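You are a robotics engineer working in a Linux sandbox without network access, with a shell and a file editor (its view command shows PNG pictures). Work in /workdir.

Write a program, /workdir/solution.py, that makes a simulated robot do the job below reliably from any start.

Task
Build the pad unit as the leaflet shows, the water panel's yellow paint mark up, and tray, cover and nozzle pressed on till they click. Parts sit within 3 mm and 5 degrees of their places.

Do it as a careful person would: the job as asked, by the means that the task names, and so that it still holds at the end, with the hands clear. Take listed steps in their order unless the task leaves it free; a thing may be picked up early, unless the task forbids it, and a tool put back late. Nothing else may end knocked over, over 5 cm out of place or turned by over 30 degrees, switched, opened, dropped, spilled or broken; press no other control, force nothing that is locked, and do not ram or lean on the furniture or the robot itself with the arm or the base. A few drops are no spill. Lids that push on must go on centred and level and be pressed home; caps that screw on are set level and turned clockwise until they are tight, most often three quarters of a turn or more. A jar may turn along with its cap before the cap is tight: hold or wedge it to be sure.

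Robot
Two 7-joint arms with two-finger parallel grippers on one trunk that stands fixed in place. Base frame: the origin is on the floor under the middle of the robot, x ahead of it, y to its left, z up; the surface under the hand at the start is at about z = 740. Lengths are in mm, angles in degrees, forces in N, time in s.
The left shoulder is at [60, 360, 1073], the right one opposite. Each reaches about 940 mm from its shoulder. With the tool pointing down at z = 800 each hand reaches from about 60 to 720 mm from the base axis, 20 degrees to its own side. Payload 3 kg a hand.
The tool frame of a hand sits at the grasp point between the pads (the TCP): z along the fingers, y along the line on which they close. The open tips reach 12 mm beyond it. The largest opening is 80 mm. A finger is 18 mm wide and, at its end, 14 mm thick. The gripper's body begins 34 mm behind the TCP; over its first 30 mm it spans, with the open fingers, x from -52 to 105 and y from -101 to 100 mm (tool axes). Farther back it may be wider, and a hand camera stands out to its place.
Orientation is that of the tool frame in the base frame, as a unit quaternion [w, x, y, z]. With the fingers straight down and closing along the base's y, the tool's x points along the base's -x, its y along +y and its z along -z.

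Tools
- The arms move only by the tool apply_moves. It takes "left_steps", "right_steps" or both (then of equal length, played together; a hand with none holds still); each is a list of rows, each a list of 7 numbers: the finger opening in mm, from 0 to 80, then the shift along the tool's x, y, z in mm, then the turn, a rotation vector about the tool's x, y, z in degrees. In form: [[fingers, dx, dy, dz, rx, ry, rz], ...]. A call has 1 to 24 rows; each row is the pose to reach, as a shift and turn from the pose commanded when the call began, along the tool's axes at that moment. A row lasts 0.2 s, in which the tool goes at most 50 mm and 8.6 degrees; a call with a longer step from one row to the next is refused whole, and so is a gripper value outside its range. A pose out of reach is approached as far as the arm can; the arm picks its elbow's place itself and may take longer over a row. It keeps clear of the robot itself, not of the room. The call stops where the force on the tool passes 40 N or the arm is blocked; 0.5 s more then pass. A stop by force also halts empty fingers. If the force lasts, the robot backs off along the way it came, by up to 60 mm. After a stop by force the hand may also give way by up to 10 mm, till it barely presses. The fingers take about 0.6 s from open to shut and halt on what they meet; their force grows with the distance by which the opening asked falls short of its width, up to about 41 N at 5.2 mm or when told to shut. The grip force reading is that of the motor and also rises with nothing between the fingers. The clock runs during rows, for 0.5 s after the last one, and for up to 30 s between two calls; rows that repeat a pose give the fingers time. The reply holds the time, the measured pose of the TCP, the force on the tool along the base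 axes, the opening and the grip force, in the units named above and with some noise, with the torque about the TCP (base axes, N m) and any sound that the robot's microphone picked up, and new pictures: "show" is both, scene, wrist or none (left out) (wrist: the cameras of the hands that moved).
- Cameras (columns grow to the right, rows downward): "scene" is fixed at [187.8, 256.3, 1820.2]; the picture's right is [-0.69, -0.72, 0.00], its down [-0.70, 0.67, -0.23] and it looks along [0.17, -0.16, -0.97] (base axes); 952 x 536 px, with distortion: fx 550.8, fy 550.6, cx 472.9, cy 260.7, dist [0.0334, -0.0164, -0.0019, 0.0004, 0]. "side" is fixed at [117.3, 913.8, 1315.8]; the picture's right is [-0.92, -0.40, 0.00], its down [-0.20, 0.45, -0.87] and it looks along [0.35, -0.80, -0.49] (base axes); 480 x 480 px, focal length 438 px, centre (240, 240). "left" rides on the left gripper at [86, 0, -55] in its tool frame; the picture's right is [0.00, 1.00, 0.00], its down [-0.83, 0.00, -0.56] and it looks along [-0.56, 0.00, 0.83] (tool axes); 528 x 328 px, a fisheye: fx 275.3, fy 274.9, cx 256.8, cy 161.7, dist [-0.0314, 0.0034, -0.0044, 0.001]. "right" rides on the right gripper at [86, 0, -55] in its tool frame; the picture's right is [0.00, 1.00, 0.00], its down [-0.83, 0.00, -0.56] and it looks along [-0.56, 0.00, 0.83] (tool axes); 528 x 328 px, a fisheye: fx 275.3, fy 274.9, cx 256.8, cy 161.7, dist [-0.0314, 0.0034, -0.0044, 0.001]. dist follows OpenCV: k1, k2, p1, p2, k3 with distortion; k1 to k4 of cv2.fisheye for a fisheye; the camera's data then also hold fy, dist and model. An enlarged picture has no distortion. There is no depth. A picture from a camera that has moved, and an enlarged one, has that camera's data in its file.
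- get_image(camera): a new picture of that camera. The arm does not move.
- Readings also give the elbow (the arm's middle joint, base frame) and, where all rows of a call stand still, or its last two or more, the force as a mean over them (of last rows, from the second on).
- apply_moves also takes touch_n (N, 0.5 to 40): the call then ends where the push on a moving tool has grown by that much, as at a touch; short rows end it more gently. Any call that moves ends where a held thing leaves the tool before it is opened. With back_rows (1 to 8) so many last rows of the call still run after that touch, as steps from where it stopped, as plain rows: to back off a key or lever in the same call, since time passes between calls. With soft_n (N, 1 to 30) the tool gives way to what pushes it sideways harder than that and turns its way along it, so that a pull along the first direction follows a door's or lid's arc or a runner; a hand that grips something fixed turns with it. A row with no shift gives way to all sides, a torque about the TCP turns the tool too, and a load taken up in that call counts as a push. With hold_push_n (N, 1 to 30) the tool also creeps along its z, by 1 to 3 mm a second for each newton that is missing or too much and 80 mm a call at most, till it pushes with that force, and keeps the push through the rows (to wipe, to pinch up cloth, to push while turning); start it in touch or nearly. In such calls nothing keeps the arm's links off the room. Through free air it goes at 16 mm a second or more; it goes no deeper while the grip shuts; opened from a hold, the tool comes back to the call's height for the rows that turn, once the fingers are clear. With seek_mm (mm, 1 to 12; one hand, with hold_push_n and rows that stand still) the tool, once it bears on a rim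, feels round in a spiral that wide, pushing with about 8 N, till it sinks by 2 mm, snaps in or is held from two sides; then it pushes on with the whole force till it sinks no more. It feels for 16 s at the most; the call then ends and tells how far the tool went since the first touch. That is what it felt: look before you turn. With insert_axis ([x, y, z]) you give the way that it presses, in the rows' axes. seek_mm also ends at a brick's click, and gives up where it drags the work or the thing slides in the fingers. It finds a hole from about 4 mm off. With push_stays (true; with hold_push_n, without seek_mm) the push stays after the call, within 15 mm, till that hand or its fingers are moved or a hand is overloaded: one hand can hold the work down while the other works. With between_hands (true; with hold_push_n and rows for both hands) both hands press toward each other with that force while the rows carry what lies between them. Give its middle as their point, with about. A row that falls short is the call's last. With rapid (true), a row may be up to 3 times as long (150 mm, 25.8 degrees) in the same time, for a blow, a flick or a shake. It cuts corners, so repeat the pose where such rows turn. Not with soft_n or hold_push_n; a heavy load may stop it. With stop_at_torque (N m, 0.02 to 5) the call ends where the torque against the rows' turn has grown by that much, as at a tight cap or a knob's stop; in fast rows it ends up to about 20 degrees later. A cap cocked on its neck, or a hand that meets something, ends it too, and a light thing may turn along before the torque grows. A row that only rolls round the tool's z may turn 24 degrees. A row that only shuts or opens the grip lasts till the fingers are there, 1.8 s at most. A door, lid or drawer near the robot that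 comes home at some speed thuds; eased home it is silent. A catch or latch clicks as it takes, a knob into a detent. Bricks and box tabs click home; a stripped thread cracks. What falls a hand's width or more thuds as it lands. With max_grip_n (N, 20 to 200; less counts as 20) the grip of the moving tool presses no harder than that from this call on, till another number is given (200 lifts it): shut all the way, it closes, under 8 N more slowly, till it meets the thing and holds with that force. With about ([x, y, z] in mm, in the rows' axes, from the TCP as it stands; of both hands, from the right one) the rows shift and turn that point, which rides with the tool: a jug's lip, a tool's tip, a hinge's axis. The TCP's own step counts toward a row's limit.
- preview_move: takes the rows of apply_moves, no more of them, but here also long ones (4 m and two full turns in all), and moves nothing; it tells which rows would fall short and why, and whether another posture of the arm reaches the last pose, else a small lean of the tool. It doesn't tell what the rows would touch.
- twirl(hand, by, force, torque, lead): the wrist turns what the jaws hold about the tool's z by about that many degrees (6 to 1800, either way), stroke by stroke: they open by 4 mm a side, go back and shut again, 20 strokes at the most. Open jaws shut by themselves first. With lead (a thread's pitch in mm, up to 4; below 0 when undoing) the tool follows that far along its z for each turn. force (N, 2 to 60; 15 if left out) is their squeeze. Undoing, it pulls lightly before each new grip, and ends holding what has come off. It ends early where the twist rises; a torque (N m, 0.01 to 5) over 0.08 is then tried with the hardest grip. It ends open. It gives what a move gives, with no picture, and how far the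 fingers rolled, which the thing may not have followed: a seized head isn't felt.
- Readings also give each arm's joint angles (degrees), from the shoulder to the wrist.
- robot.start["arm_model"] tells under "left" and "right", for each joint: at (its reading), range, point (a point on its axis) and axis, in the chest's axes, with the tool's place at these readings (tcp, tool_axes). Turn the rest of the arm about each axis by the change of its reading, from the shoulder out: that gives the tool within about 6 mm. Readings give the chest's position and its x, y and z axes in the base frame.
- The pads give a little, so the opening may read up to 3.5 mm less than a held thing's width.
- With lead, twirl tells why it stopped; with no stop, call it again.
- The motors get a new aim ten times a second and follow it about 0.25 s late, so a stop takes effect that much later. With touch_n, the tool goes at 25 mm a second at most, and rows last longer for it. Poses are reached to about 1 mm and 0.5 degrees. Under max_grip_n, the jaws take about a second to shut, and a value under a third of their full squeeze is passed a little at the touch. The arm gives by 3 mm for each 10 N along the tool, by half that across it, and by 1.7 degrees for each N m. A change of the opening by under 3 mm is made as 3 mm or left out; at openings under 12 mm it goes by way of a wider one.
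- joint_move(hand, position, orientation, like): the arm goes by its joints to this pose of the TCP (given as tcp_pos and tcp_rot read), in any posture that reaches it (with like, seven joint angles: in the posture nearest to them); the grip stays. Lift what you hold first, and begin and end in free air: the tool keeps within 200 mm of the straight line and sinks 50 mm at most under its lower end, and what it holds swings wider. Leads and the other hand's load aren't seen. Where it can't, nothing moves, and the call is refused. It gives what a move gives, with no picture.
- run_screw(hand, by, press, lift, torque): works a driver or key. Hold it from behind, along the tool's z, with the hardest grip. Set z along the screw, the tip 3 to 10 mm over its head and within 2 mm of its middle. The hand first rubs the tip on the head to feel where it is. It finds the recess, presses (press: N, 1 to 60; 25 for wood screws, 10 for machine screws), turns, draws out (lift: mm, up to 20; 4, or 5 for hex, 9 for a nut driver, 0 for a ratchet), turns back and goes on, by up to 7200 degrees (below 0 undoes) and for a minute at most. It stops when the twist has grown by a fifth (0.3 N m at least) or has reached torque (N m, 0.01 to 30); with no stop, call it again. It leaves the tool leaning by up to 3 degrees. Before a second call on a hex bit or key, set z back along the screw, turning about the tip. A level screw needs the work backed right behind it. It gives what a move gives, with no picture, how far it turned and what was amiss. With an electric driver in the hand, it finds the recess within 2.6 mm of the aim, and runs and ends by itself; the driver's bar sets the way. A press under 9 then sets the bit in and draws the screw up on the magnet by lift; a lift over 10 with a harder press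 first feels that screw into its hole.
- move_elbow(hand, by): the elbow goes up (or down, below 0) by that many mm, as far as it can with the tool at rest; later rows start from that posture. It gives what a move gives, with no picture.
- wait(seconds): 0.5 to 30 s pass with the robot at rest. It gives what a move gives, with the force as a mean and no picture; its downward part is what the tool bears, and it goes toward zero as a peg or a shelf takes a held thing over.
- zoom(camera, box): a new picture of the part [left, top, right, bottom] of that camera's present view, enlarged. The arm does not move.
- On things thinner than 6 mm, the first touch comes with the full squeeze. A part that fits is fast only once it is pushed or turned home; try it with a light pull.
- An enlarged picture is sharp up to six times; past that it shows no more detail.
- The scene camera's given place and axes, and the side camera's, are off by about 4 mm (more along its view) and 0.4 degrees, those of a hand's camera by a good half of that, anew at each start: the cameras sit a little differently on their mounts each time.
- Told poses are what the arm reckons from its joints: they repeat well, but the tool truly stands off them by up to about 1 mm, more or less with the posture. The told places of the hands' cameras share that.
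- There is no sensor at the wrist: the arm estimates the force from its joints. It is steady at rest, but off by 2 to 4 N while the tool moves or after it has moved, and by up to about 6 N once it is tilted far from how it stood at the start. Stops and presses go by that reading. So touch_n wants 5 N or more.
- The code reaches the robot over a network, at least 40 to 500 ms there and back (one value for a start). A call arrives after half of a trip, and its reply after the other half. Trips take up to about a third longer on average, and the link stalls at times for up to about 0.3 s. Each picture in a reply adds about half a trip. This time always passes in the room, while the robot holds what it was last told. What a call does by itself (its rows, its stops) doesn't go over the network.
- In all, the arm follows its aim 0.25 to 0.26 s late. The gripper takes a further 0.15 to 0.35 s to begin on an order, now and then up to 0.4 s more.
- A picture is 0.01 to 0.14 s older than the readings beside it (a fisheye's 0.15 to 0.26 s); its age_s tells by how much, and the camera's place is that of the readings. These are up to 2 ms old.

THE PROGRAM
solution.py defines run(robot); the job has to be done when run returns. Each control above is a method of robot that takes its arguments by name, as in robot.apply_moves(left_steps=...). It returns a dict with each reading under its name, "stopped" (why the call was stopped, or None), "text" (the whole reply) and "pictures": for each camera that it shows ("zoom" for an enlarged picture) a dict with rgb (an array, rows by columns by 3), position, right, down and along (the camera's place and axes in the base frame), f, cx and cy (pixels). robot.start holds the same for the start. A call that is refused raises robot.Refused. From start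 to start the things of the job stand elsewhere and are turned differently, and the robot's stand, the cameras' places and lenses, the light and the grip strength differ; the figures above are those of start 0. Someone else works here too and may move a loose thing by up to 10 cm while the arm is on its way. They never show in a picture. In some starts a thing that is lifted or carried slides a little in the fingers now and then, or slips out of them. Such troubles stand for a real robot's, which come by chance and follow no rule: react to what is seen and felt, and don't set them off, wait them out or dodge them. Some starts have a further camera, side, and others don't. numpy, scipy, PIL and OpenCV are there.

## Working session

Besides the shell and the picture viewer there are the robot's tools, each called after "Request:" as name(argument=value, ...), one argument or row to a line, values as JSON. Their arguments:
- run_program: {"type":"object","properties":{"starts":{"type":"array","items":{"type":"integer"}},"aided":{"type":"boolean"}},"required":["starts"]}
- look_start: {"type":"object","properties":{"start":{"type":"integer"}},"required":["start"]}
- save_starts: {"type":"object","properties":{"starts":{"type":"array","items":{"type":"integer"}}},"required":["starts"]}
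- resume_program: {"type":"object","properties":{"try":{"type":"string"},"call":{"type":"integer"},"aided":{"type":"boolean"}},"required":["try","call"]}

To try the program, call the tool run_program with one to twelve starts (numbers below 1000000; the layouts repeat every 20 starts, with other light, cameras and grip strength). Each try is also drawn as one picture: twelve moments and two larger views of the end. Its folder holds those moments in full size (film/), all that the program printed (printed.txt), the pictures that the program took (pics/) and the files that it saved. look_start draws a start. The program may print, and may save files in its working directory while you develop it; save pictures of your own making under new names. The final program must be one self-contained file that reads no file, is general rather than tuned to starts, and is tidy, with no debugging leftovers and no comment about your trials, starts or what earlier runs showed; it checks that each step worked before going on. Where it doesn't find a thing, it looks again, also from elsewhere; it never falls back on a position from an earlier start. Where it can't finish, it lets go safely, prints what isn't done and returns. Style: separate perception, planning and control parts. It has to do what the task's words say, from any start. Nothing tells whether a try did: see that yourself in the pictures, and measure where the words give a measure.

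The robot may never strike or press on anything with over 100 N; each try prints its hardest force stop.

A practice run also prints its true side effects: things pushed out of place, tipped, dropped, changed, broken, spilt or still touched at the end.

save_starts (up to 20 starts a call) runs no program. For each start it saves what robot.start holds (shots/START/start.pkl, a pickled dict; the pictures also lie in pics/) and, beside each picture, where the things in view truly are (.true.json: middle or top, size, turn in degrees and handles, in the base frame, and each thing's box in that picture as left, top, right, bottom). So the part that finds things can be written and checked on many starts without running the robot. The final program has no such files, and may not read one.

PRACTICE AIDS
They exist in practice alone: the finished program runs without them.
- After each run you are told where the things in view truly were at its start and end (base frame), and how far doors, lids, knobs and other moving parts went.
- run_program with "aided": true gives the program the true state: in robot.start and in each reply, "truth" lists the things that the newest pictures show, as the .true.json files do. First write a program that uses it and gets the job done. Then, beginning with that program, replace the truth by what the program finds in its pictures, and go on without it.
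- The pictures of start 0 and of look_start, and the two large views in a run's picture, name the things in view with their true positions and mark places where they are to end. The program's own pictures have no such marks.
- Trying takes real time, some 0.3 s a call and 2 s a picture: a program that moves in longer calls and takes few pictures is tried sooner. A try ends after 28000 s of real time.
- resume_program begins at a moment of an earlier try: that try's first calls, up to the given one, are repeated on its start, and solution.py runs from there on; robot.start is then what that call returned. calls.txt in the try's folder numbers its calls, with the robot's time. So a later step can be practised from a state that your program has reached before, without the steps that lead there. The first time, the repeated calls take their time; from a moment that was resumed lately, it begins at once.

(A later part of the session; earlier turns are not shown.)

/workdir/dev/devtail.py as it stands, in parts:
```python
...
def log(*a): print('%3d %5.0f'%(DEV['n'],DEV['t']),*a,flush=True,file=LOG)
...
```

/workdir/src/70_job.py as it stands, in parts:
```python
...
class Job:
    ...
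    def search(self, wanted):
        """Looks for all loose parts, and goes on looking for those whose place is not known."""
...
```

```bash
cd /workdir && sed -n 88,165p src/70_job.py; cat src/46_eyes.py
```

```text
    def get_ready(self):
        for hand in self.hands:
            hand.line(shift(z=max(0, 1150 - hand.aim[2, 3])) @ hand.aim, 0.5)
        self.park_both()
        for hand in self.hands:
            self.eyes.calibrate(hand)
        if not any(map(self.eyes.find_base, self.lookouts())):
            raise Trouble("the base was not found")
        self.eyes.survey("scene", ORDER)
        self.eyes.register()

    def search(self, wanted):
        """Looks for all loose parts, and goes on looking for those whose place is not known."""
        missing = [part for part in ORDER if part not in self.world.mounted]
        for camera in self.lookouts():
            self.eyes.survey(camera, missing)
            missing = [part for part in missing if part not in self.world]
            if not missing:
                break
        if wanted in missing:
            raise Trouble(f"the {wanted.name} was not found")

    # ---- Picking up and putting down ----

    def stays_put(self, hand, part, tolerance):
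        """Looks at a part that the hand is about to grasp. Tells whether it is where it was, as far as can be seen."""
        before = self.world[part]
        if len(self.eyes.in_sight(hand.name, part)) < 8:
            log('out of sight')  #D
            return True
        if self.eyes.survey(hand.name, [part]):
            self.eyes.disbelieve(part)
            raise Trouble(f"the {part.name} is no longer where it was")
        if len(self.planner.equal_turns(part)) > 8:
            self.world.local[part] = inv(self.world[BASE]) @ pose(self.world[part][:3, 3], before[:3, :3])
        corners = part.solids.corners
        moved = np.linalg.norm(apply(self.world[part], corners) - apply(before, corners), axis=1).max()
        log('moved by %.1f' % moved)  #D
        return moved < tolerance

    def approach(self, hand, tool, opening):
        hand.set_fingers(opening)
        hand.line(tool @ shift(z=-45))
        if hand.feel([tool], TOUCH) and hand.feel([tool], 1.5 * TOUCH):
            raise Trouble("the fingers met something on the way to a part")

    def get_to(self, part, plan):
        """Brings the open fingers to a part. Leaves it, and tells so, if it has been moved meanwhile."""
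        hand = plan.hand
        stance, opening = plan.grasp.stance(True)
        self.planner.tried.append(self.world[part] @ stance)
        self.park(self.planner.other(hand))
        hand.set_fingers(80)
        self.travel(hand, self.world[part] @ stance @ shift(z=-BACK_OFF), plan.pick)
        if not self.stays_put(hand, part, 8):
            return False
        self.approach(hand, self.world[part] @ stance, opening)
        if not self.stays_put(hand, part, 4):
            self.withdraw(hand)
            return False
        hand.line(self.world[part] @ stance)
        return True

    def lay_hold(self, part, plan):
        """Grips a part. Tells whether it was still there."""
        if not self.get_to(part, plan):
            return False
        self.plan, self.failures, self.dropped = plan, 0, False
        plan.hand.grip(part, plan.grasp)
        return True

    def pick(self, part, plan):
        """Picks a part up from the board. Tells whether it was still there to be picked."""
        hand = plan.hand
        if not self.lay_hold(part, plan):
            return False
        self.source = self.world[part]
        hand.line(shift(z=10) @ hand.aim)
# ==================================================================================================
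# Perception: looking
# ==================================================================================================

SCENE_ERROR = spread((4, 4, 12), 0.4)
SCENE_DRIFT = spread((1.5, 1.5, 4), 0.08)          # stands for its lens's errors, from one region to the next
MOUNT_ERROR = spread((1.4, 1.4, 2.5), 0.22)
REST_ERROR = spread(0.3, 0.15)
ARM_BULK = 15.0                                    # by which an arm may hide more than its model does
BY_SIZE = (FRAME, PANEL, COVER, TRAY, STRAINER, NOZZLE)


class Eyes:
    """Takes pictures and brings the world into line with them."""

    def __init__(self, link, world, hands):
        self.link, self.world, self.hands = link, world, hands
        self.lenses = link.readings["pictures"]
        self.sureness = {}       # that a part's ends have been told apart rightly
        self.mirages = []        # parts and places at which the scene camera alone is not believed
        scene = self.lenses["scene"]
        world.place("scene", pose(scene["position"]) @ axes(scene["along"], np.array(scene["down"])), SCENE_ERROR)
        for hand in hands:
            world.place(hand.name, CAMERA_MOUNT, MOUNT_ERROR, hand.tool)

    def screens(self, camera):
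        """What of the robot may be in a camera's way."""
        bodies = (gripper_solids(hand.width).at(hand.pose) if hand.name == camera else hand.solids(ARM_BULK)
                  for hand in self.hands)
        return sum(bodies, Solids()).grown(2)

    def size(self, camera):
        return np.array(self.lenses[camera]["rgb"].shape[1::-1], float)

    def pixels(self, camera, points):
        """Roughly where points lie in a camera's own picture, and the pixels to a millimetre there."""
        lens, local = self.lenses[camera], apply(inv(self.world[camera]), points)
        angle = np.arctan2(np.linalg.norm(local[:, :2], axis=1), local[:, 2])[:, None]
        radius = np.tan(angle.clip(0, 1.3)) if camera == "scene" else angle
        return (unit(local[:, :2]) * radius * lens["f"] + [lens["cx"], lens["cy"]],
                lens["f"] / np.linalg.norm(local, axis=1, keepdims=True))

    def frame(self, camera, points, margin):
        """The corners of the part of a camera's picture that holds these points."""
        pixels, scale = self.pixels(camera, points)
        low = (pixels - margin * scale - 5).min(0).clip(0, self.size(camera) - 40)
        return np.array([low, (pixels + margin * scale + 5).max(0).clip(low + 40, self.size(camera))])

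    def in_sight(self, camera, part):
        """The points of a part's outline that a camera should show."""
        points = visible_pieces(self.world, part, self.world[camera][:3, 3], self.screens(camera))[0][:, 0]
        pixels = self.pixels(camera, points)[0]
        return points[((pixels > 0) & (pixels < self.size(camera))).all(1)]

    def picture(self, camera, frame):
        if not self.link.at_rest:
            self.link.call("wait", seconds=0.5)
        reply = self.link.call("zoom", camera=camera, box=np.ravel(frame).tolist())
        return Picture(reply["pictures"]["zoom"], camera, self.screens(camera))

    def track(self, pictures, parts):
        result = explain(self.world, pictures, parts)
        dev_fit(self, 'track', self.world, pictures, parts, result)  #D
        self.world.take_over(result.world)

    def follow(self, pictures, part, others, motion, frame, least=LEAST_SUPPORT):
        """Brings a part up to date that may have moved. Tells how well it shows; 0 if it does not."""
        result = follow(self.world, pictures, part, others, motion, frame, least)
        dev_fit(self, 'follow', self.world, pictures, [part, *others], result, motion, frame)  #D
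        if result:
            self.world.take_over(result.world)
        return result.support[part] if result else 0.0

    def calibrate(self, hand):
        """Finds how a hand's camera sits on its mount, from the finger pads in its picture."""
        pads = Part("pads", Solids(), pads_outline(hand.width))
        picture = self.picture(hand.name, self.frame(hand.name, pads.outline.body.at(hand.pose).corners, 6))
        picture.screens = Solids()
        self.world.place(pads, pose(), spread(0.1, 0), hand.tool)
        self.track([picture], [pads])
        self.world.forget(pads)

    def identify(self, camera, part, candidates):
        """Looks closely at guessed poses of a part, and keeps the one that its edges bear out."""
        trials = []
        for guess in candidates:
            corners = part.solids.at(guess).corners
            mm, degrees = 6 + np.ptp(corners[:, 2]) / 30, 1 + 400 / np.linalg.norm(np.ptp(corners[:, :2], axis=0))
            picture = self.picture(camera, self.frame(camera, corners, 2 * mm))
            for T in either_way(part, guess):
                trial = self.world.copy()
                trial.suppose(part, T, flat(mm, degrees) + REST_ERROR)
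                result = fit(trial, [picture], [part])
                dev_fit(self, 'identify', trial, [picture], [part], result)  #D
                place = result.world[part]
                support = (result.support[part] - result.world.off_board(place[:3, 3]) / 250
                           - max(0, LEAST_VIEW - share_in_view(result.world, picture, part)))
                if camera == "scene" and any(other is part and alike(part, place, T, 20, 181) for other, T in self.mirages):
                    support = 0.0
                log('   in view %.2f support %.2f' % (share_in_view(result.world, picture, part), support))  #D
                trials.append((np.nan_to_num(distinction(result.world, picture, part, place)), support, result.world, picture))
                log('   distinction %.3f' % trials[-1][0]) if part.outline.token else None  #D
            if max(support for _, support, *_ in trials) >= SURE_SUPPORT:
                break
        needed = max([FAIR_SUPPORT] + [support - 0.15 for _, support, *_ in trials])
        trials = [trial for trial in trials if trial[1] >= needed]
        if trials:
            _, _, trial, picture = max(trials, key=lambda one: one[:2])
            self.world.take_over(trial)
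            self.sureness[part] = 0.0
            self.tell_ends(picture, part)
        return bool(trials)

    def tell_ends(self, picture, part):
        """Turns a lying part end for end if, by all pictures so far, its token is at the other end."""
        if part.outline.reversible and part.lies_as_usual(self.world[part]):
            own, other = either_way(part, self.world[part])
            lead = distinction(self.world, picture, part, own) - distinction(self.world, picture, part, other)
            self.sureness[part] = self.sureness.get(part, 0.0) + np.nan_to_num(lead)
            log('   ends', part.name, '%.3f %.3f' % (lead, self.sureness[part]))  #D
            if self.sureness[part] < 0:
                self.sureness[part] *= -1
                self.world.suppose(part, other, flat(1, 1) + REST_ERROR)

    def disbelieve(self, part):
        """Forgets where a part lies, since it may have been mistaken for something else."""
        self.mirages.append((part, self.world[part]))
        self.world.forget(part)

    def locate(self, camera, part):
        """Finds a lying part where it was, or nearly so. Tells whether it is there, as far as can be seen."""
        solids = part.solids.at(self.world[part])
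        picture = self.picture(camera, self.frame(camera, solids.corners, 10))
        least = FAIR_SUPPORT if np.ptp(solids.corners, axis=0).max() < 100 else LEAST_SUPPORT
        support = self.follow([picture], part, [], flat(1.5, 1), solids.middle, least)
        if not support:
            return camera == "scene" and share_in_view(self.world, picture, part) < LEAST_VIEW
        if part is NOZZLE and support < SURE_SUPPORT:
            self.identify(camera, part, [self.world[part]])
        self.tell_ends(picture, part)
        return True

    def overview(self, camera):
        frame = [(0, 0), self.size(camera)]
        if BASE in self.world:
            frame = self.frame(camera, box(*BOARD_SIZE, (0, 100)).at(self.world.board).corners, 60)
        return Overview(self.world, self.picture(camera, frame))

    def find_base(self, camera):
        """Finds the board by its colour, and the base on it. Tells whether they are there."""
        boards = guesses(self.overview(camera), BOARD, pose(), Solids(), 2)
        return self.identify(camera, BASE, [nearest_turn(BOARD, board, pose()) @ BASE_ON_BOARD for board in boards])

    def survey(self, camera, parts):
        """Looks for these loose parts, where they were or anywhere else. Returns those not found."""
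        missing = [part for part in BY_SIZE if part in parts and not (part in self.world and self.locate(camera, part))]
        overview = self.overview(camera) if missing else None
        for part in missing.copy():
            others = (other.outline.body.at(self.world[other]) for other in self.world.parts if other not in missing)
            known = sum(others, Solids()).grown(3)
            if self.identify(camera, part, (T for rest in part.rests for T in guesses(overview, part, rest, known, 3))):
                missing.remove(part)
        return missing

    def register(self):
        """Finds with the hands' cameras where the board that the scene camera shows stands to the arms."""
        self.world.loosen(["scene", BASE], spread((12, 12, 0), (0, 0, 0.5)), self.world[BASE])
        whole = box(*BOARD_SIZE, (0, 260)).at(self.world.board)
        self.track(self.close_ups([hand.name for hand in self.hands], self.world.parts, [whole], 40), self.world.parts)

    def close_ups(self, cameras, parts, regions, margin):
        """Pictures of what each camera can see of the parts in the first region, and in the others
        where that shows them much larger."""
        pictures = []
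        for camera in cameras:
            points, frames = np.concatenate([self.in_sight(camera, part) for part in parts]), []
            for region in regions:
                inside = points[region.distances(points).min(0) < 0]
                if len(inside) > 5:
                    frame = self.frame(camera, inside, margin)
                    if not frames or np.ptp(frames[0], axis=0).max() > 1.7 * max(np.ptp(frame, axis=0).max(), 88):
                        frames.append(frame)
            pictures += [self.picture(camera, frame) for frame in frames]
        return pictures

    def inspect(self, cameras, part, motion, frame, in_unit=True):
        """Finds a part again that may have moved so about this frame, together with what is to bear it.

        Tells how well the part shows; 0 if it does not."""
        T, bearers = self.world[part], bearers_of(part) if in_unit else []
        regions = [part.solids.grown(55 if in_unit else 5).at(T)]
        if in_unit and part.foot[1]:
            mouth = shift(z=part.depth) @ self.world.seat(part)
            regions += [box(50, 30, 35).at(mouth @ shift(0, end * part.foot[1], part.foot[2])) for end in (-1, 1)]
        pictures = self.close_ups(cameras, [part, *bearers], regions, 8)
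        for bearer in bearers:
            self.world.unsettle(bearer)
        if "scene" in cameras:
            self.world.loosen(["scene"], SCENE_DRIFT, self.world["scene"])
        return self.follow(pictures, part, bearers, motion, frame)

    def gauge_panel(self, camera):
        """Measures from straight above where the panel stands in the frame. Tells whether both ends showed."""
        seat, bearers = self.world.seat(PANEL), bearers_of(PANEL)
        regions = [box(30, span, (123, 150)).at(seat) for span in ((-100, -138), (100, 138), 138)]
        pictures = [self.picture(camera, self.frame(camera, region.corners, 12)) for region in regions]
        for bearer in bearers:
            self.world.unsettle(bearer)
        self.track(pictures, bearers)
        near, far = (panel_end(self.world, picture, end) for picture, end in zip(pictures, (-1, 1)))
        log('gauge', near, far)  #D
        if abs(far[1] - near[1] - 247) > 4 or abs(far[0] - near[0]) > 6:
            return False
        found = self.world.seat(PANEL) @ shift(*(near + far) / 2) @ axes(Z, np.r_[far - near, 0])
        self.world.suppose(PANEL, found, flat(0.5, 0.3) + REST_ERROR)
        log('gauged', dev_truth(self.world, PANEL), dev_truth(self.world, FRAME))  #D
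        return True

    def judge_of_views(self, holder, helper, sink):
        """A function that tells how much doubt a view from the helper would leave about the held part's
        feet, once the holder has gone down by `sink` mm."""
        part, trial, down = holder.load, self.world.copy(), shift(z=-sink)
        parts, screens = [part, *bearers_of(part)], holder.solids(ARM_BULK).grown(2).at(down)
        trial.local[trial.carrier[holder.tool]] = down @ holder.told
        trial.loosen([part], holder.grasp.slip, trial[holder.tool])
        trial.loosen([SUPPORT[part]], flat(1, 0.3), trial[SUPPORT[part]])
        trial = foresee(trial, trial[holder.name], gripper_solids(holder.width).grown(2).at(trial[holder.tool]), parts)
        fingers = gripper_solids(helper.width).grown(2).at(inv(CAMERA_MOUNT))
        feet = apply(trial[part], part.feet)

        def judge(view):
            doubt = foresee(trial, view, screens + fingers.at(view), parts).doubt(part, SUPPORT[part], feet)
            return np.linalg.norm(doubt * [1, 1, 0.5])
        return judge
```

```bash
cd /workdir && cat /tmp/t4.py
```

```text
import glob,re,collections
G=collections.Counter(); S=collections.Counter()
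for f in sorted(glob.glob('runs/02[2-9]*/log.txt')+glob.glob('runs/03*/log.txt')):
    plan={}; grip=None
    for l in open(f):
        m=re.match(r'\s*(\d+)\s+(\d+) (plan|aside|second|again) (\w+) \(.*?array\(\[([^\]]+)\]\), ([\d.]+)',l)
        if m: plan[m[3]]=(re.sub(r'[ .]','',m[5]),m[6])
        m=re.match(r'\s*(\d+)\s+(\d+) grip (\w+) (\w+) ([\d.]+) ([\d.]+)',l)
        if m:
            grip=(int(m[1]),int(m[2]),m[4],float(m[5]),float(m[6])); kind=(m[4],'side' if m[4]=='nozzle' and 14<float(m[5])<17 else 'other' if m[4]=='nozzle' else ''); G[kind]+=1
        m=re.match(r'\s*(\d+)\s+(\d+) TEXT.*left the tool',l)
        if m: S[kind]+=1; print(f.split('/')[1],grip,'after',int(m[1])-grip[0],'calls',int(m[2])-grip[1],'s',re.search(r'row \d+|$',l)[0],'thud' in l,plan.get('plan') if kind[1]=='side' else '')
print([(k,G[k],S[k]) for k in G])
```

```bash
cd /workdir && python /tmp/t4.py; grep -h "grip .* nozzle" runs/03[0-2]*/log.txt | head -60
```

```text
022_start23 (298, 363, 'tray', 70.2, 37.8) after 5 calls 7 s  False 
023_start20 (36, 43, 'strainer', 35.8, 35.6) after 2 calls 3 s row 7 False 
024_start30 (421, 505, 'nozzle', 15.5, 35.7) after 4 calls 8 s  True ('3,0,22,-0,-90,-0', '30.5')
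024_start39 (418, 523, 'cover', 26.0, 42.1) after 2 calls 4 s row 9 False 
025_start34 (294, 350, 'tray', 70.0, 38.8) after 2 calls 4 s row 9 False 
025_start44 (441, 554, 'nozzle', 15.7, 28.4) after 5 calls 8 s  True ('3,0,22,-0,-90,-0', '30.5')
028_start56 (418, 598, 'nozzle', 15.6, 40.1) after 4 calls 9 s  True ('3,0,22,-0,-90,-0', '30.5')
028_start56 (582, 882, 'nozzle', 15.6, 40.2) after 4 calls 8 s  True ('3,0,22,-0,-90,-0', '30.5')
028_start58 (421, 497, 'nozzle', 15.5, 35.1) after 2 calls 3 s row 7 False ('3,0,22,-0,-90,-0', '30.5')
030_start57 (441, 612, 'nozzle', 15.6, 34.4) after 2 calls 3 s row 5 False ('3,0,22,-0,-90,-0', '30.5')
030_start62 (426, 546, 'nozzle', 15.6, 45.3) after 2 calls 4 s row 9 False ('3,0,22,-0,-90,-0', '30.5')
031_start76 (467, 588, 'nozzle', 15.5, 38.0) after 3 calls 6 s  True ('3,0,22,-0,-90,-0', '30.5')
031_start77 (528, 792, 'nozzle', 15.6, 37.6) after 3 calls 7 s  False ('3,0,22,-0,-90,-0', '30.5')
032_start74 (348, 406, 'cover', 26.0, 41.8) after 5 calls 8 s  True 
032_start81 (282, 429, 'tray', 14.5, 33.8) after 5 calls 8 s  False 
032_start81 (436, 669, 'nozzle', 15.7, 34.1) after 5 calls 11 s  True ('3,0,22,-0,-90,-0', '30.5')
032_start85 (496, 602, 'nozzle', 15.6, 32.6) after 2 calls 4 s row 9 False ('3,0,22,-0,-90,-0', '30.5')
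032_start87 (478, 666, 'nozzle', 15.5, 39.1) after 3 calls 6 s  True ('3,0,22,-0,-90,-0', '30.5')
032_start87 (501, 705, 'nozzle', 15.5, 38.8) after 2 calls 3 s row 9 False ('3,0,22,-0,-90,-0', '30.5')
[(('strainer', ''), 83, 1), (('frame', ''), 69, 0), (('panel', ''), 141, 0), (('tray', ''), 74, 3), (('cover', ''), 67, 2), (('nozzle', 'side'), 77, 13), (('nozzle', 'other'), 40, 0)]
417   551 grip left nozzle 45.8 33.9 [ 0.3 -0.3  1.1]
442   588 grip left nozzle 15.6 33.8 [-0.9 -0.8  0.9]
380   511 grip right nozzle 0.0 26.6 [-0.1 -1.1  1.1]
410   561 grip right nozzle 23.4 33.9 [ 0.  -0.3 -1.3]
441   612 grip left nozzle 15.6 34.4 [ 4.9  0.8 -2.2]
465   651 grip right nozzle 15.6 33.8 [-0.1 -0.5  1.1]
379   494 grip left nozzle 15.6 33.4 [1.3 0.4 1.2]
429   664 grip left nozzle 15.6 32.2 [ 0.3  0.2 -0.7]
393   500 grip right nozzle 45.6 45.4 [ 1.6 -1.2  1.2]
426   546 grip left nozzle 15.6 45.3 [-1.7  0.1  1.1]
449   580 grip right nozzle 15.6 44.9 [ 3.5 -1.4  0.7]
376   506 grip right nozzle 16.0 29.4 [ 0.7 -1.5 -1.5]
481   672 grip left nozzle 21.6 29.2 [-2.3 -0.8  0.9]
509   715 grip left nozzle 15.7 29.1 [-2.3 -0.1  0.5]
424   510 grip left nozzle 15.6 36.8 [ 0.   0.4 -1.4]
403   555 grip left nozzle 15.6 37.4 [-0.3 -1.3  1.3]
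439   624 grip left nozzle 21.8 36.8 [ 0.3 -0.6 -0.5]
466   666 grip left nozzle 15.6 36.9 [ 0.7 -0.1  0.2]
416   510 grip right nozzle 21.6 33.9 [ 1.2 -0.2 -0.6]
441   546 grip right nozzle 15.7 34.5 [2.5 0.9 0.9]
418   649 grip left nozzle 15.7 35.3 [ 0.3 -0.4  0.8]
489   641 grip left nozzle 15.6 30.5 [-2.1  0.5  0.9]
396   528 grip left nozzle 23.8 36.8 [-0.4  0.1  0.4]
423   571 grip left nozzle 15.6 37.2 [ 0.1 -1.4 -0.4]
399   635 grip right nozzle 45.6 34.1 [ 1.1  0.3 -0.1]
426   682 grip right nozzle 15.6 34.3 [-0.2 -0.1  1.6]
550   828 grip left nozzle 45.5 42.0 [-0.4  1.6  1.7]
575   868 grip left nozzle 15.4 42.3 [-1.3 -0.6  1.2]
377   487 grip right nozzle 15.7 36.3 [-0.9 -1.2  0.4]
418   529 grip right nozzle 9.5 38.9 [-1.  -1.5 -0.5]
438   563 grip right nozzle 45.4 38.9 [-2.   0.4  0.7]
466   606 grip right nozzle 15.7 39.4 [-1.4 -1.1 -1.6]
422   498 grip right nozzle 45.8 41.6 [-1.5  0.6  0.6]
450   540 grip right nozzle 15.4 41.5 [-0.8  0.1  1.7]
442   758 grip right nozzle 15.7 37.8 [ 0.  -2.5  1.8]
440   550 grip right nozzle 45.8 38.1 [ 0.   0.8 -2.4]
467   588 grip right nozzle 15.5 38.0 [ 1.1 -0.2  0.6]
491   627 grip right nozzle 15.5 38.0 [ 1.3  2.4 -3.5]
499   740 grip right nozzle 45.6 36.9 [ 0.6 -0.8 -0.1]
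528   792 grip left nozzle 15.6 37.6 [1.7 0.1 1.4]
552   845 grip right nozzle 45.6 36.8 [ 0.3  0.  -0.1]
582   896 grip left nozzle 15.6 37.6 [ 1.7 -1.   1.6]
390   592 grip right nozzle 15.6 41.2 [-0.2  0.9 -0.5]
426   518 grip right nozzle 46.0 41.9 [-1.7 -0.1  2.4]
454   559 grip right nozzle 15.4 41.8 [-1.2 -0.1  0. ]
455   575 grip left nozzle 15.7 38.0 [0.4 0.1 1.2]
397   596 grip left nozzle 15.6 36.4 [0.9 2.9 0.6]
436   669 grip left nozzle 15.7 34.1 [-0.1 -1.1  0.5]
402   586 grip right nozzle 46.0 29.3 [ 0.2 -0.9 -0.6]
430   631 grip left nozzle 15.7 29.2 [2.2 0.7 0.6]
430   537 grip right nozzle 15.8 33.0 [0.3 1.6 1.1]
480   641 grip left nozzle 21.8 36.8 [ 2.  -2.8  0.8]
508   683 grip left nozzle 15.6 37.6 [ 3.4 -0.2 -0.3]
496   602 grip left nozzle 15.6 32.6 [1.  1.  3.7]
521   643 grip left nozzle 15.6 31.8 [0.9 1.  2. ]
465   582 grip left nozzle 23.8 37.9 [-0.8  0.7  1.7]
492   621 grip left nozzle 15.7 37.6 [ 0.  -0.3  1. ]
453   628 grip right nozzle 21.5 39.4 [-0.5  0.2 -0.9]
478   666 grip right nozzle 15.5 39.1 [-1.6 -0.7  1.4]
501   705 grip right nozzle 15.5 38.8 [-0.3  0.9 -1. ]
```

```bash
cd /workdir && cat > /tmp/t5.py <<'E'
import glob,re,collections,numpy as np
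rows=collections.defaultdict(list)
for f in sorted(glob.glob('runs/02[4-9]*/log.txt')+glob.glob('runs/03*/log.txt')):
    txt=open(f).read().splitlines(); first=False
    for l in txt:
        m=re.match(r'\s*(\d+)\s+(\d+) grip (\w+) (\w+) ([\d.]+) ([\d.]+)',l)
        if m: first=True; part=m[4]; w=float(m[5])
        m=re.search(r"> (\w+) off.*'slid', array\(\[([^\]]+)\]",l)
        if m and first:
            first=False
            v=np.array([float(x) for x in m[2].split(',')])
            rows[m[1]].append((f.split('/')[1],v))
for p,r in rows.items():
    big=[(n,v) for n,v in r if np.abs(v[:3]).max()>2.5 or np.abs(v[3:]).max()>3]
    print(p,len(r),len(big))
    for n,v in big: print('   ',n,v)
E
python /tmp/t5.py
```

```text
strainer 65 4
    025_start44 [-0.7 -0.1  3.6  0.1  3.6  0.1]
    030_start60 [ 0.1 -0.1  3.4  0.2  0.   0.2]
    030_start62 [-0.4 -0.1  5.7  0.  -0.3 -0.1]
    032_start87 [ 0.3 -0.1  4.4  0.  -0.   0.1]
frame 65 5
    025_start34 [-4.5 -0.3  3.1 -0.2  1.2 -0.2]
    025_start42 [-5.  -0.3  1.4 -0.8 -0.4  0.5]
    028_start52 [-2.6  0.   0.1 -1.4 -0.4  1. ]
    031_start74 [-4.1  0.2  1.   0.3 -0.  -0.3]
    032_start81 [-2.6  0.  -0.   1.2 -0.1 -0.3]
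panel 135 2
    024_start30 [-1.8  0.1  0.8 -0.1 -3.1  0.1]
    025_start44 [-1.3 -0.2  0.4  0.2 -3.9  0. ]
tray 62 3
    025_start45 [-1.6  0.1  2.4  0.7  3.9  0.1]
    030_start57 [-0.4 -0.3  2.1 -0.6  4.5  0. ]
    032_start85 [-2.5 -0.2  2.5  0.3  4.6  0.1]
cover 62 10
    024_start30 [ 0.4 -0.2  5.2 -0.  -0.   0. ]
    028_start55 [ 0.7 -0.   5.3  0.1 -0.1  0.1]
    028_start56 [ 0.3 -0.2  0.3 -0.1  0.3  5.3]
    028_start57 [ 0.8  0.2  6.3  0.1 -0.1  0. ]
    030_start57 [ 0.7  0.1  4.8  0.2 -0.3  0. ]
    031_start74 [ 0.1  0.   5.5  0.1 -0.3 -0. ]
    031_start76 [-0.4 -0.1  7.6  0.   0.1 -0.1]
    031_start77 [ 0.2  0.1  8.2  0.   0.2 -0.1]
    032_start74 [ 0.2  0.   6.6 -0.2 -0.   0.1]
    032_start81 [ 0.  -0.2 -0.2 -0.3  0.2  4.5]
nozzle 60 2
    024_start39 [-5.9 -0.4  0.1 -0.6  1.3 -1.6]
    025_start43 [-3.4  0.2 -3.7 -0.2 -4.4 -0.9]
```

```bash
cd /workdir && ls runs/032_start87 runs/032_start87/film | head -40; cat runs/032_start87/printed.txt | head -20; sed -n 1,110p src/29_shapes.py
```

```text
runs/032_start87:
calls.txt
dev.pkl
film
film.png
log.txt
pics
printed.txt
solution.py

runs/032_start87/film:
00_0s.png
01_34s.png
02_74s.png
03_97s.png
04_139s.png
05_195s.png
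06_280s.png
07_390s.png
08_538s.png
09_629s.png
10_739s.png
11_794s.png
Trouble: the panel did not sit well.
Trouble: the nozzle slipped out of the fingers.
Trouble: the nozzle slipped out of the fingers.
The pad unit is built.
LIGHT, WARM = 0, 1
BLACK = colour((-9, -0.25), (-0.85, -0.2))


def board_outline():
    return Outline(box(*BOARD_SIZE, (-1, 0)), [], colour=colour(warm=0.22))


def pads_outline(opening):
    corners = np.array([(7.2, 0, 10.6), (7.4, 9.8, 10.6), (9.55, 8.8, -4.7), (-7.7, 7.65, -6.1), (-9.1, -0.15, -5.2)])
    corners[:, 1] += opening / 2
    edges = mirrored([straight(a, b, 5) for a, b in zip(corners, corners[1:])], Y)
    return Outline(box((-7, 5), (opening / 2, opening / 2 + 7), (-3, 10)).mirrored(Y), edges)


def base_outline():
    post = (box(36, (110, 145.3), (5, 45)) + box(36, (137, 145.3), (45, 101))
            + box((29.7, 36), (122, 145.3), (45, 101)).mirrored(X)
            + box(36, (142, 145.3), (101, 105)) + box((33.5, 36), (122, 145.3), (101, 105)).mirrored(X))
    pan = box(49, 157, (0, 6)) + box((47.2, 50), 156, (0, 35)).mirrored(X) + box(46, (157.2, 160), (0, 35)).mirrored(Y)
    along = (chain((35.9, 145.4, 35), (35.9, 145.4, 104.6), (35.8, 122, 104.6), (35.8, 122, 45.2), (35.7, 110, 45.2),
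                   (35.7, 110, 6))
             + chain((29.7, 137, 45), (29.7, 122, 45), (29.7, 122, 100.5), (29.7, 137, 100.5), (29.7, 137, 45))
             + [straight((x, 0, z), (x, 148, z)) for x, z in ((49.7, 35.1), (47.2, 35), (50, 2.2))])
    across = [straight((-x, y, z), (x, y, z)) for x, y, z in (
        (36, 145.4, 104.7), (29.7, 137.1, 99.8), (29.7, 137.3, 45.3), (36, 110, 45), (36, 110, 6), (38, 159.8, 35))]
    drain = [circle(23.7, 15), circle(19.7, 13.8), circle(10.8, 6)]
    return Outline(pan + post.mirrored(Y), mirrored(along, X, Y) + mirrored(across, Y) + drain)


def strainer_outline():
    rings = [circle(18.8, 23.4), circle(15.6, 23.8), circle(18.1, 0.4)]
    return Outline(cylinder(18.6, (0, 24)), rings, [barrel(18.6, 2, 22.5, 19.1)], colour(warm=(-9, -0.83)))


def frame_outline():
    web = box((0, 26.4), 1.1, (-1, 289.3)).at(shift(y=135.1) @ turn(Z, -12.4))
    leg = web + box((26, 28.5), (122, 134.3), (-1, 285.5)) + box((24.3, 26), (122, 124), (0, 230))
    trough = box((23.5, 25.8), 122, (-1, 22)) + box((25.8, 28.4), 122, (1, 13))
    ribs = box(23.5, (38.4, 41.2), (0, 16.7)) + box(23.5, (93.3, 96), (0, 16.7))
    floor = box(24, 129, (-1, 1)) + box(19, 70, (-3.5, 0)) + box(19, 35, (-6, 0)) + cylinder(7.7, (-19.7, 0))
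    body = leg.mirrored(X, Y) + trough.mirrored(X) + ribs.mirrored(Y) + floor
    flange = np.array([(24.3, 122, 0), (26, 122, 0), (27.4, 122.2, 0), (28.3, 123.5, 0), (28.6, 127, 0), (28.5, 131, 0),
                       (28.1, 133, 0), (26.7, 134.5, 0), (26, 134.4, 0)])
    bars = [bar(flange, 230 * Z), bar(flange[1:] + 240 * Z, 45.5 * Z),
            bar([(26, 122, 285.4), (28.4, 122, 285.4), (27.2, 122, 275)], 12 * Y),
            bar([(0, 134, 289.3), (0, 136.1, 289.3), (0, 135, 280)], (25.5, -5.6, 0)),
            bar([(23.5, 0, 22), (25.8, 0, 21.8), (28.6, 0, 11), (28.7, 0, 4), (28, 0, 1), (26.5, 0, -0.8), (21, 0, -1)], 121.5 * Y)]
    rims = [straight((-22, y, 16.7), (22, y, 16.7)) for y in (38.4, 41.2, 93.3, 96)]
    ridges = [straight((0, y, 0), (0, y, 289), 30) for y in (133.9, 136.2)]
    ends = chain((26.5, 123, -0.9), (26.5, 134, -0.9)) + chain((18.4, 100, -1.5), (18.4, 8, -7.8))
    return Outline(body, mirrored(ends, X, Y) + mirrored(rims + ridges, Y) + [circle(8.1, -19.6, count=6)],
                   mirrored(bars, X, Y) + [barrel(8.1, -19.3, -8)], BLACK, tone=-1)


def panel_outline():
    x, y, z = 20.5, 126.5, 123
    edges = (mirrored([straight((x, y, -z), (x, y, z), 36)], X, Y) + mirrored([straight((x, -y, z), (x, y, z), 36)], X, Z)
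             + mirrored([straight((-x, y, z), (x, y, z), 45)], Y, Z))
    return Outline(box(x, y, z), edges, (), colour(warm=(-0.6, -0.18), rough=(0.45, 9)), ragged=True,
                   token=([straight((side, -45, z - 5), (side, 45, z - 5), 99)[0] for side in (-x, 0, x)], WARM),
                   reversal=turn(Y, 180), reversible=True)


def tray_outline():
    tubes = np.arange(-2.5, 3) * 37.7
    body = (box((20.5, 22), 126.6, (-38.5, 0)).mirrored(X) + box((20.5, 22), 120.3, (-50, -38)).mirrored(X)
            + box(20.5, (125.2, 126.6), (-27, 0)).mirrored(Y) + box(20.5, 125.5, (-26.8, -24.8))
            + box((-35, -22), 112, (-1.8, 0)) + box((22, 35), (3.5, 112), (-1.8, 0)).mirrored(Y)
            + box(16.3, (126.6, 131), (-2.6, -0.8)).mirrored(Y))
    body = sum((box(7, (y - 7, y + 7), (-25, -15.5)) for y in tubes), body)
    corner = (chain((22, 112, -0.3), (22, 126.6, -0.3), (22.5, 126.8, -38.5), (22.5, 120.2, -38.5), (22.7, 120.2, -49.7),
                    (22.7, 0, -49.7))
              + chain((20.6, 0, -0.2), (20.6, 125, -0.2)) + chain((20.5, 0, -24.8), (20.5, 125, -24.8)))
    end = [straight((-x, y, z), (x, y, z)) for x, y, z in ((20.5, 125.3, -24.9), (20.5, 125.4, -0.4), (22, 126.8, -27))]
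    lips = [bar([(35.05, 4, -0.6), (34.6, 4, 0), (35, 4, -1.6), (28, 4, -0.9)], 108 * Y),
            bar([(22, 112.1, -0.3), (22, 112.1, -1.6), (22, 100, -0.9)], 13 * X)]
    tab = bar([(-16.3, 131, -0.9), (-16.3, 131, -2.5), (-16.3, 128.5, -1.7)], 32.6 * X)
    notch = mirrored([straight((23, 3.3, -0.3), (35, 3.3, -0.3))], Y)
    edges = mirrored(corner, X, Y) + mirrored(end, Y) + notch + [circle(8.5, -24.7, y, 6) for y in tubes]
    return Outline(body, edges, mirrored(lips, X, Y) + mirrored([tab], Y), BLACK, tone=-1,
                   token=([straight((x, -9, 0), (x, 9, 0))[0] for x in (27, 29, 31)], LIGHT),
                   reversal=turn(Z, 180), reversible=True)


def cover_outline():
    body = box(23, 126.6, (-20, -16.9)) + box((18, 20), 110, (-27, -20)).mirrored(X) + cylinder(13.7, (-17, -2.6))
    plate = (mirrored([bar([(22.95, -122, -16.9), (22.95, -122, -19.4), (15, -122, -18.2)], 244 * Y)], X)
             + mirrored([bar([(-18, 126.6, -16.9), (-18, 126.6, -19.4), (-18, 118, -18.2)], 36 * X)], Y))
    rings = [circle(13.75, -1), circle(7.3, -0.6), circle(5.75, -2, count=8), circle(14.1, -16.9)]
    return Outline(body, rings, plate + [barrel(13.95, -16.5, -1.5, 13.75)], colour((0.3, 9), (-0.7, -0.25)), tone=1)


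def nozzle_outline():
    body = cylinder(5.5, (-16, 0)) + cylinder(10.8, (0, 12)) + cylinder(8.5, (12, 26)) + cylinder(7.3, (26, 30))
    rings = [circle(radius, z, count=6) for radius, z in ((4.3, -15.9), (10.3, 0), (10.5, 12), (8.2, 25.8), (7.15, 30))]
    nut = bar([11.5 * direction(angle) + 0.8 * Z for angle in range(30, 360, 60)], 10.4 * Z)
    return Outline(body, rings, [barrel(5.4, -14.5, -0.5), nut, barrel(8.4, 12.5, 25.5), barrel(7.3, 26.5, 29.5)],
                   colour(warm=(0.1, 9), green=(0.075, 9)), token=([straight((0, 0, 18), (0, 0, 31))[0]], WARM),
                   reversal=shift(z=14) @ turn(X, 180))
```

```bash
cd /workdir && cp -r src /tmp/src_bak_ctx10 && sed -i '$ d' dev/devtail.py && tail -2 dev/devtail.py && sed -i "/DEV\['miss'\]/d" src/70_job.py && grep -c miss src/70_job.py; cat src/50_planning.py | sed -n 1,175p; cat src/25_robot.py | sed -n 1,45p
```

```text
        log('END base',b,*['%s %s'%(NAMES[k].name,np.array(t['centre'])-b) for k,t in T.items() if k in NAMES and NAMES[k] is not BASE])
    pickle.dump(dict(calls=DEV['calls'],fits=DEV['fits'],start={k:v for k,v in robot.start.items() if k!='pictures'}),open('dev.pkl','wb'))
7
# ==================================================================================================
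# Planning
# ==================================================================================================

LEAST_GAP = 2.0
ROOMY = 30.0          # a gap that counts as plenty
TRAVEL_GAP = 22.0     # the gap kept on the way
BACK_OFF = 80.0       # how far from a grasp the hand stops to look
HOVER = 35.0          # how far above the unit a part is lined up
SHORTLIST = 40        # how many candidates are worked out in full


@dataclass
class Plan:
    hand: object
    grasp: Grasp
    cost: float
    pick: np.ndarray             # the posture before the grasp
    target: np.ndarray = None    # where the part is to go
    place: np.ndarray = None     # the posture above that place


def cheapest(plans):
    return min((plan for plan in plans if np.isfinite(plan.cost)), key=lambda plan: plan.cost, default=None)


def threading(part, grasp):
    """Poses about the unit's mouth by which a part that is held at one end goes in: first the free end,
    drawn back from its wall, then, with that end against its wall, the held one. Each sways as it does."""
    end = np.sign(grasp.tool[1, 3])
    foot = shift(0, end * part.foot[1], part.foot[2])
    stations = np.array([(5, 5, 0), (3, 5, -4), (-10, 5, -4), (-11, 3, part.play[1]), (-14, -10, part.play[1]),
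                         (-15, -15, 0)])     # the heights of the free and the held end, and how far out the free one is
    steps = []
    for first, last, count, sway in zip(stations, stations[1:], (4, 24, 5, 24, 4), (0, 3, 0, 1.8, 0)):
        for n in range(1, count + 1):
            free, held, outward = first + (last - first) * n / count
            tilt = turn(X, end * np.degrees((held - free) / (2 * part.foot[1])))
            steps.append(shift(sway * np.sin(np.pi * n / 4), -end * outward, held) @ foot @ tilt @ inv(foot))
    return steps


def righting(part, T):
    """Ways to set the fingertips beside the rim of a part that lies on its side, and the shifts by which
    they then tip it over its lower edge."""
    side = np.sign(T[2, 0])
    rim, edge = np.multiply(part.rim, (side, 1, 1)), np.multiply(part.foot, (-side, 0, 1))
    grasps = [Grasp(pose(rim) @ axes(-side * X, Y) @ turn(Y, tilt) @ shift(9 * side, 0, -FINGER_TIP) @ turn(Z, flip), 0, 44)
              for tilt in (-15, 0, 15) for flip in (0, 180)]
    lever = T[:3, :3] @ (rim - edge)
    return grasps, [pose(apply(turn(np.cross(T[:3, 2], Z), angle), lever) - lever) for angle in range(2, 60, 2)]


class Planner:
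    """Finds grasps, viewpoints and routes that keep the arms clear of everything."""

    def __init__(self, world, hands):
        self.world, self.hands = world, hands
        self.tried = []          # tool poses of grasps, so that one that fails is not chosen again and again

    def obstacles(self, hand, without=(), other_arm=True):
        solids = ROBOT_STAND
        if BASE in self.world:
            solids += self.world.solids((*without, hand.load)) + KEEP_OUT.at(self.world.board)
        else:
            solids += box((250, 1200), 1200, (0, BOARD_TOP + 258))
        return solids + self.other(hand).solids() if other_arm else solids

    def other(self, hand):
        return next(other for other in self.hands if other is not hand)

    @staticmethod
    def link_clearance(arm, q, obstacles):
        """The least gap of the links from the elbow on, at each posture."""
        balls = arm.balls(q)[:, 3:].reshape(-1, 3)
        return (obstacles.distances(balls).min(0).reshape(len(q), -1) - arm.RADII[3:]).min(1)

    def clearance(self, arm, q, moving, obstacles):
        return np.minimum(obstacles.clearance(moving, arm.forward(q)[0], ROOMY), self.link_clearance(arm, q, obstacles))

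    @staticmethod
    def postures(arm, tools):
        """The easiest posture for each tool pose, and its margin."""
        seeds = [arm.middle + [0, 0, 0, 0, roll, 0, 0] for roll in (-60, 60)]
        q, margin = arm.solve(np.repeat(tools, 2, 0), np.tile(seeds, (len(tools), 1)), 30, easy=True)
        best = 2 * np.arange(len(tools)) + (arm.strain(q) + 25 / margin.clip(0.1, 35)).reshape(-1, 2).argmin(1)
        return q[best], margin[best]

    def strokes(self, arm, starts, ends, openings, obstacles):
        """The cost of each straight move of the tool, and the posture to begin it in."""
        starts, ends = np.array(starts), np.array(ends)
        stations = np.array([starts + (ends - starts) * share for share in (0, 0.5, 0.8, 1)])
        room, cost, first = np.full(len(ends), ROOMY), np.full(len(ends), np.inf), np.zeros((len(ends), 7))
        for T, opening in itertools.product(stations[::-1], np.unique(openings)):
            same = (openings == opening) & (room > LEAST_GAP)
            room[same] = np.minimum(room[same], obstacles.clearance(closing_solids(opening), T[same], ROOMY))

        def weigh(which, start):
            q, margin, gap = start, np.inf, room[which]
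            for T in stations:
                q, reached = arm.solve(T[which], q, 5)
                margin, gap = np.minimum(margin, reached), np.minimum(gap, self.link_clearance(arm, q, obstacles))
            total = 20 / gap.clip(0.1) + 25 / margin.clip(0.1, 35) + arm.strain(q) / 2
            better = (gap > LEAST_GAP) & (margin > 5) & (total < cost[which])
            cost[which[better]], first[which[better]] = total[better], start[better]
            return (margin > -90) & ((gap < room[which] - 3) | (margin < 20))

        free = np.flatnonzero(room > LEAST_GAP)
        if len(free):
            q = self.postures(arm, starts[free])[0]
            cramped = weigh(free, q)
            for angle in (-30, -15, 15, 30) if cramped.any() else ():
                weigh(free[cramped], arm.solve(starts[free[cramped]], arm.swivelled(q[cramped], angle))[0])
        return cost, first

    def grasp_costs(self, hand, grasps, places, obstacles, lift=None):
        """The cost and the first posture for each grasp (rows) at each of the part's places (columns).

        The hand comes along its fingers to take the part, or from `lift` mm above to leave it."""
        stances = [grasp.stance(lift is None) for grasp in grasps]
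        ends = (np.array(places) @ np.array([tool for tool, _ in stances])[:, None]).reshape(-1, 4, 4)
        starts = ends @ shift(z=-BACK_OFF) if lift is None else shift(z=lift) @ ends
        openings = np.repeat([opening for _, opening in stances], len(places))
        cost, q = self.strokes(hand.arm, starts, ends, openings, obstacles)
        for tool in self.tried:
            cost += 1.5 * (np.abs((ends - tool)[:, :3] @ np.diag([25, 25, 25, 1])).max((1, 2)) < 7)
        return cost.reshape(len(grasps), -1), q.reshape(len(grasps), -1, 7)

    def equal_turns(self, part):
        """The turns that make no difference to the part as it stands."""
        upright = angle_between(self.world[part][:3, 2], Z) < 10
        return [turn(Z, angle) for angle in (part.turns if upright else (0,))]

    def transfer(self, part, grasps, targets, lift):
        """The best way to take the part from where it lies to one of the targets."""
        plans, here, turns = [], self.world[part], self.equal_turns(part)
        for hand in self.hands:
            obstacles = self.obstacles(hand, [part], other_arm=False)
            pick, before = self.grasp_costs(hand, grasps, [here @ same for same in turns], obstacles)
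            pick += [[grasp.cost + max(0, -hand.side * grasp.tool[1, 3]) / 80] for grasp in grasps]
            best = np.transpose(np.unravel_index(pick.argsort(None)[:SHORTLIST], pick.shape))
            best = [(i, j) for i, j in best if np.isfinite(pick[i, j])]
            if best:
                turned = [replace(grasps[i], tool=turns[j] @ grasps[i].tool) for i, j in best]
                place, above = self.grasp_costs(hand, turned, targets, obstacles, lift)
                for (i, j), grasp, costs, postures in zip(best, turned, place, above):
                    costs = pick[i, j] + costs + np.abs(postures - before[i, j]).max(1) / 150
                    k = costs.argmin()
                    plans.append(Plan(hand, grasp, costs[k], before[i, j], targets[k], postures[k]))
                    plans[-1].parts = (grasp.cost, pick[i, j] - grasp.cost, costs[k] - pick[i, j])  #D
        return cheapest(plans)

    def reach(self, part, grasps, hands, other_arm, onward=None):
        """The best way to put a hand to a part where it is, and then, if so asked, to shift it onward."""
        plans, place = [], self.world[part]
        tools, openings = place @ np.array([grasp.tool for grasp in grasps]), [grasp.opening for grasp in grasps]
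        for hand in hands:
            cost, q = self.grasp_costs(hand, grasps, [place], self.obstacles(hand, [part], other_arm))
            if onward is not None:
                cost[:, 0] += self.strokes(hand.arm, tools, onward @ tools, openings, self.obstacles(hand, [part], False))[0]
            plans += [Plan(hand, grasp, cost[i, 0] + grasp.cost, q[i, 0]) for i, grasp in enumerate(grasps)]
        return cheapest(plans)

    def free_places(self, part, targets, lift):
        """Places on the board with room about them, from which the part is easily mounted."""
        here = self.world[part]
        heading = np.degrees(np.arctan2(-here[0, 1], here[1, 1]))
        places = np.array([shift(*apply(self.world.board, (x, y, 0))) @ turn(Z, heading + angle) @ part.rests[0]
                           for x in range(-120, 121, 40) for y in range(-360, 361, 40) for angle in range(0, 360, 45)])
        rim = box((170, 400), 600, (0, 99)).mirrored(X) + box(400, (420, 600), (0, 99)).mirrored(Y)
        on_board = rim.at(self.world.board).clearance(part.solids, places, 20) > 10
        room = self.world.solids([part]).clearance(part.solids, places, 90) * on_board
        way = np.linalg.norm(places[:, :3, 3] - here[:3, 3], axis=1)
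        places = [places[i] for i in np.argsort(way / 10 - room)[:2 * SHORTLIST] if room[i] > 15]
        if len(self.equal_turns(part)) > 8:
# ==================================================================================================
# The model of the robot
# ==================================================================================================

DOWN = axes(-Z, Y)
CAMERA_MOUNT = shift(86, 0, -55) @ axes((-0.5628, 0, 0.8266), np.array([-0.8266, 0, -0.5628]))
FINGER_TIP = 12.0
GRIPPER_BODY = (box(22, 102, (-150, -34)) + box(33, 40, (-108, -70)) + cylinder(46, (-150, -108))
                + box((-53, -30), 17, (-80, -43))
                + box((75, 110), 13, (-81, -46)) + box((30, 80), 6, (-112, -66)))
ROBOT_STAND = (box((-250, 200), 520, (0, 745)) + box((-250, -80), 80, (0, 2000))
               + cylinder(100, (740, 1130)).at(shift(60, 360)).mirrored(Y))


def gripper_solids(opening):
    finger = box(9, (0, 14), (-8, FINGER_TIP)) + box(10, (3, 20), (-21, -8)) + box(11, (6, 26), (-34, -21))
    return GRIPPER_BODY + finger.at(shift(y=opening / 2)).mirrored(Y)


def closing_solids(opening):
    """The gripper, with the room that its fingers sweep as they close."""
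    return gripper_solids(opening) + box(9, opening / 2, (-8, FINGER_TIP))


class Arm:
    """The kinematics of one arm. Each method works on many postures at once."""

    EASY = np.array([0, 0, 0, 115, 0, 70, 0.0])
    RADII = np.array([70, 70, 70, 85, 60, 60, 50, 40, 42, 54, 54, 50, 48, 48, 48.0])

    def __init__(self, start, name):
        model = start["arm_model"][name]
        chest = pose(start["chest position"], np.array(start["chest axes"]).T)
        self.at = np.array(model["at"])
        self.low, self.high = np.array(model["range"]).T
        self.points = apply(chest, model["point"])
        self.axes = unit(model["axis"]) @ chest[:3, :3].T
        self.tool = chest @ pose(model["tcp"]) @ axes(model["tool_axes"][2], np.array(model["tool_axes"][1]))
        self.sense = np.sign(self.axes[0, 2])       # the arms are mirror images of each other
        self.cross = np.cross(np.eye(3)[None], self.axes[:, None])
        self.middle = np.r_[self.EASY[:6], (self.low[6] + self.high[6]) / 2]

    def forward(self, q):
        """The tool's pose, and a point on each joint's axis with that axis."""
        angle = np.radians(q - self.at)[..., None, None]
```

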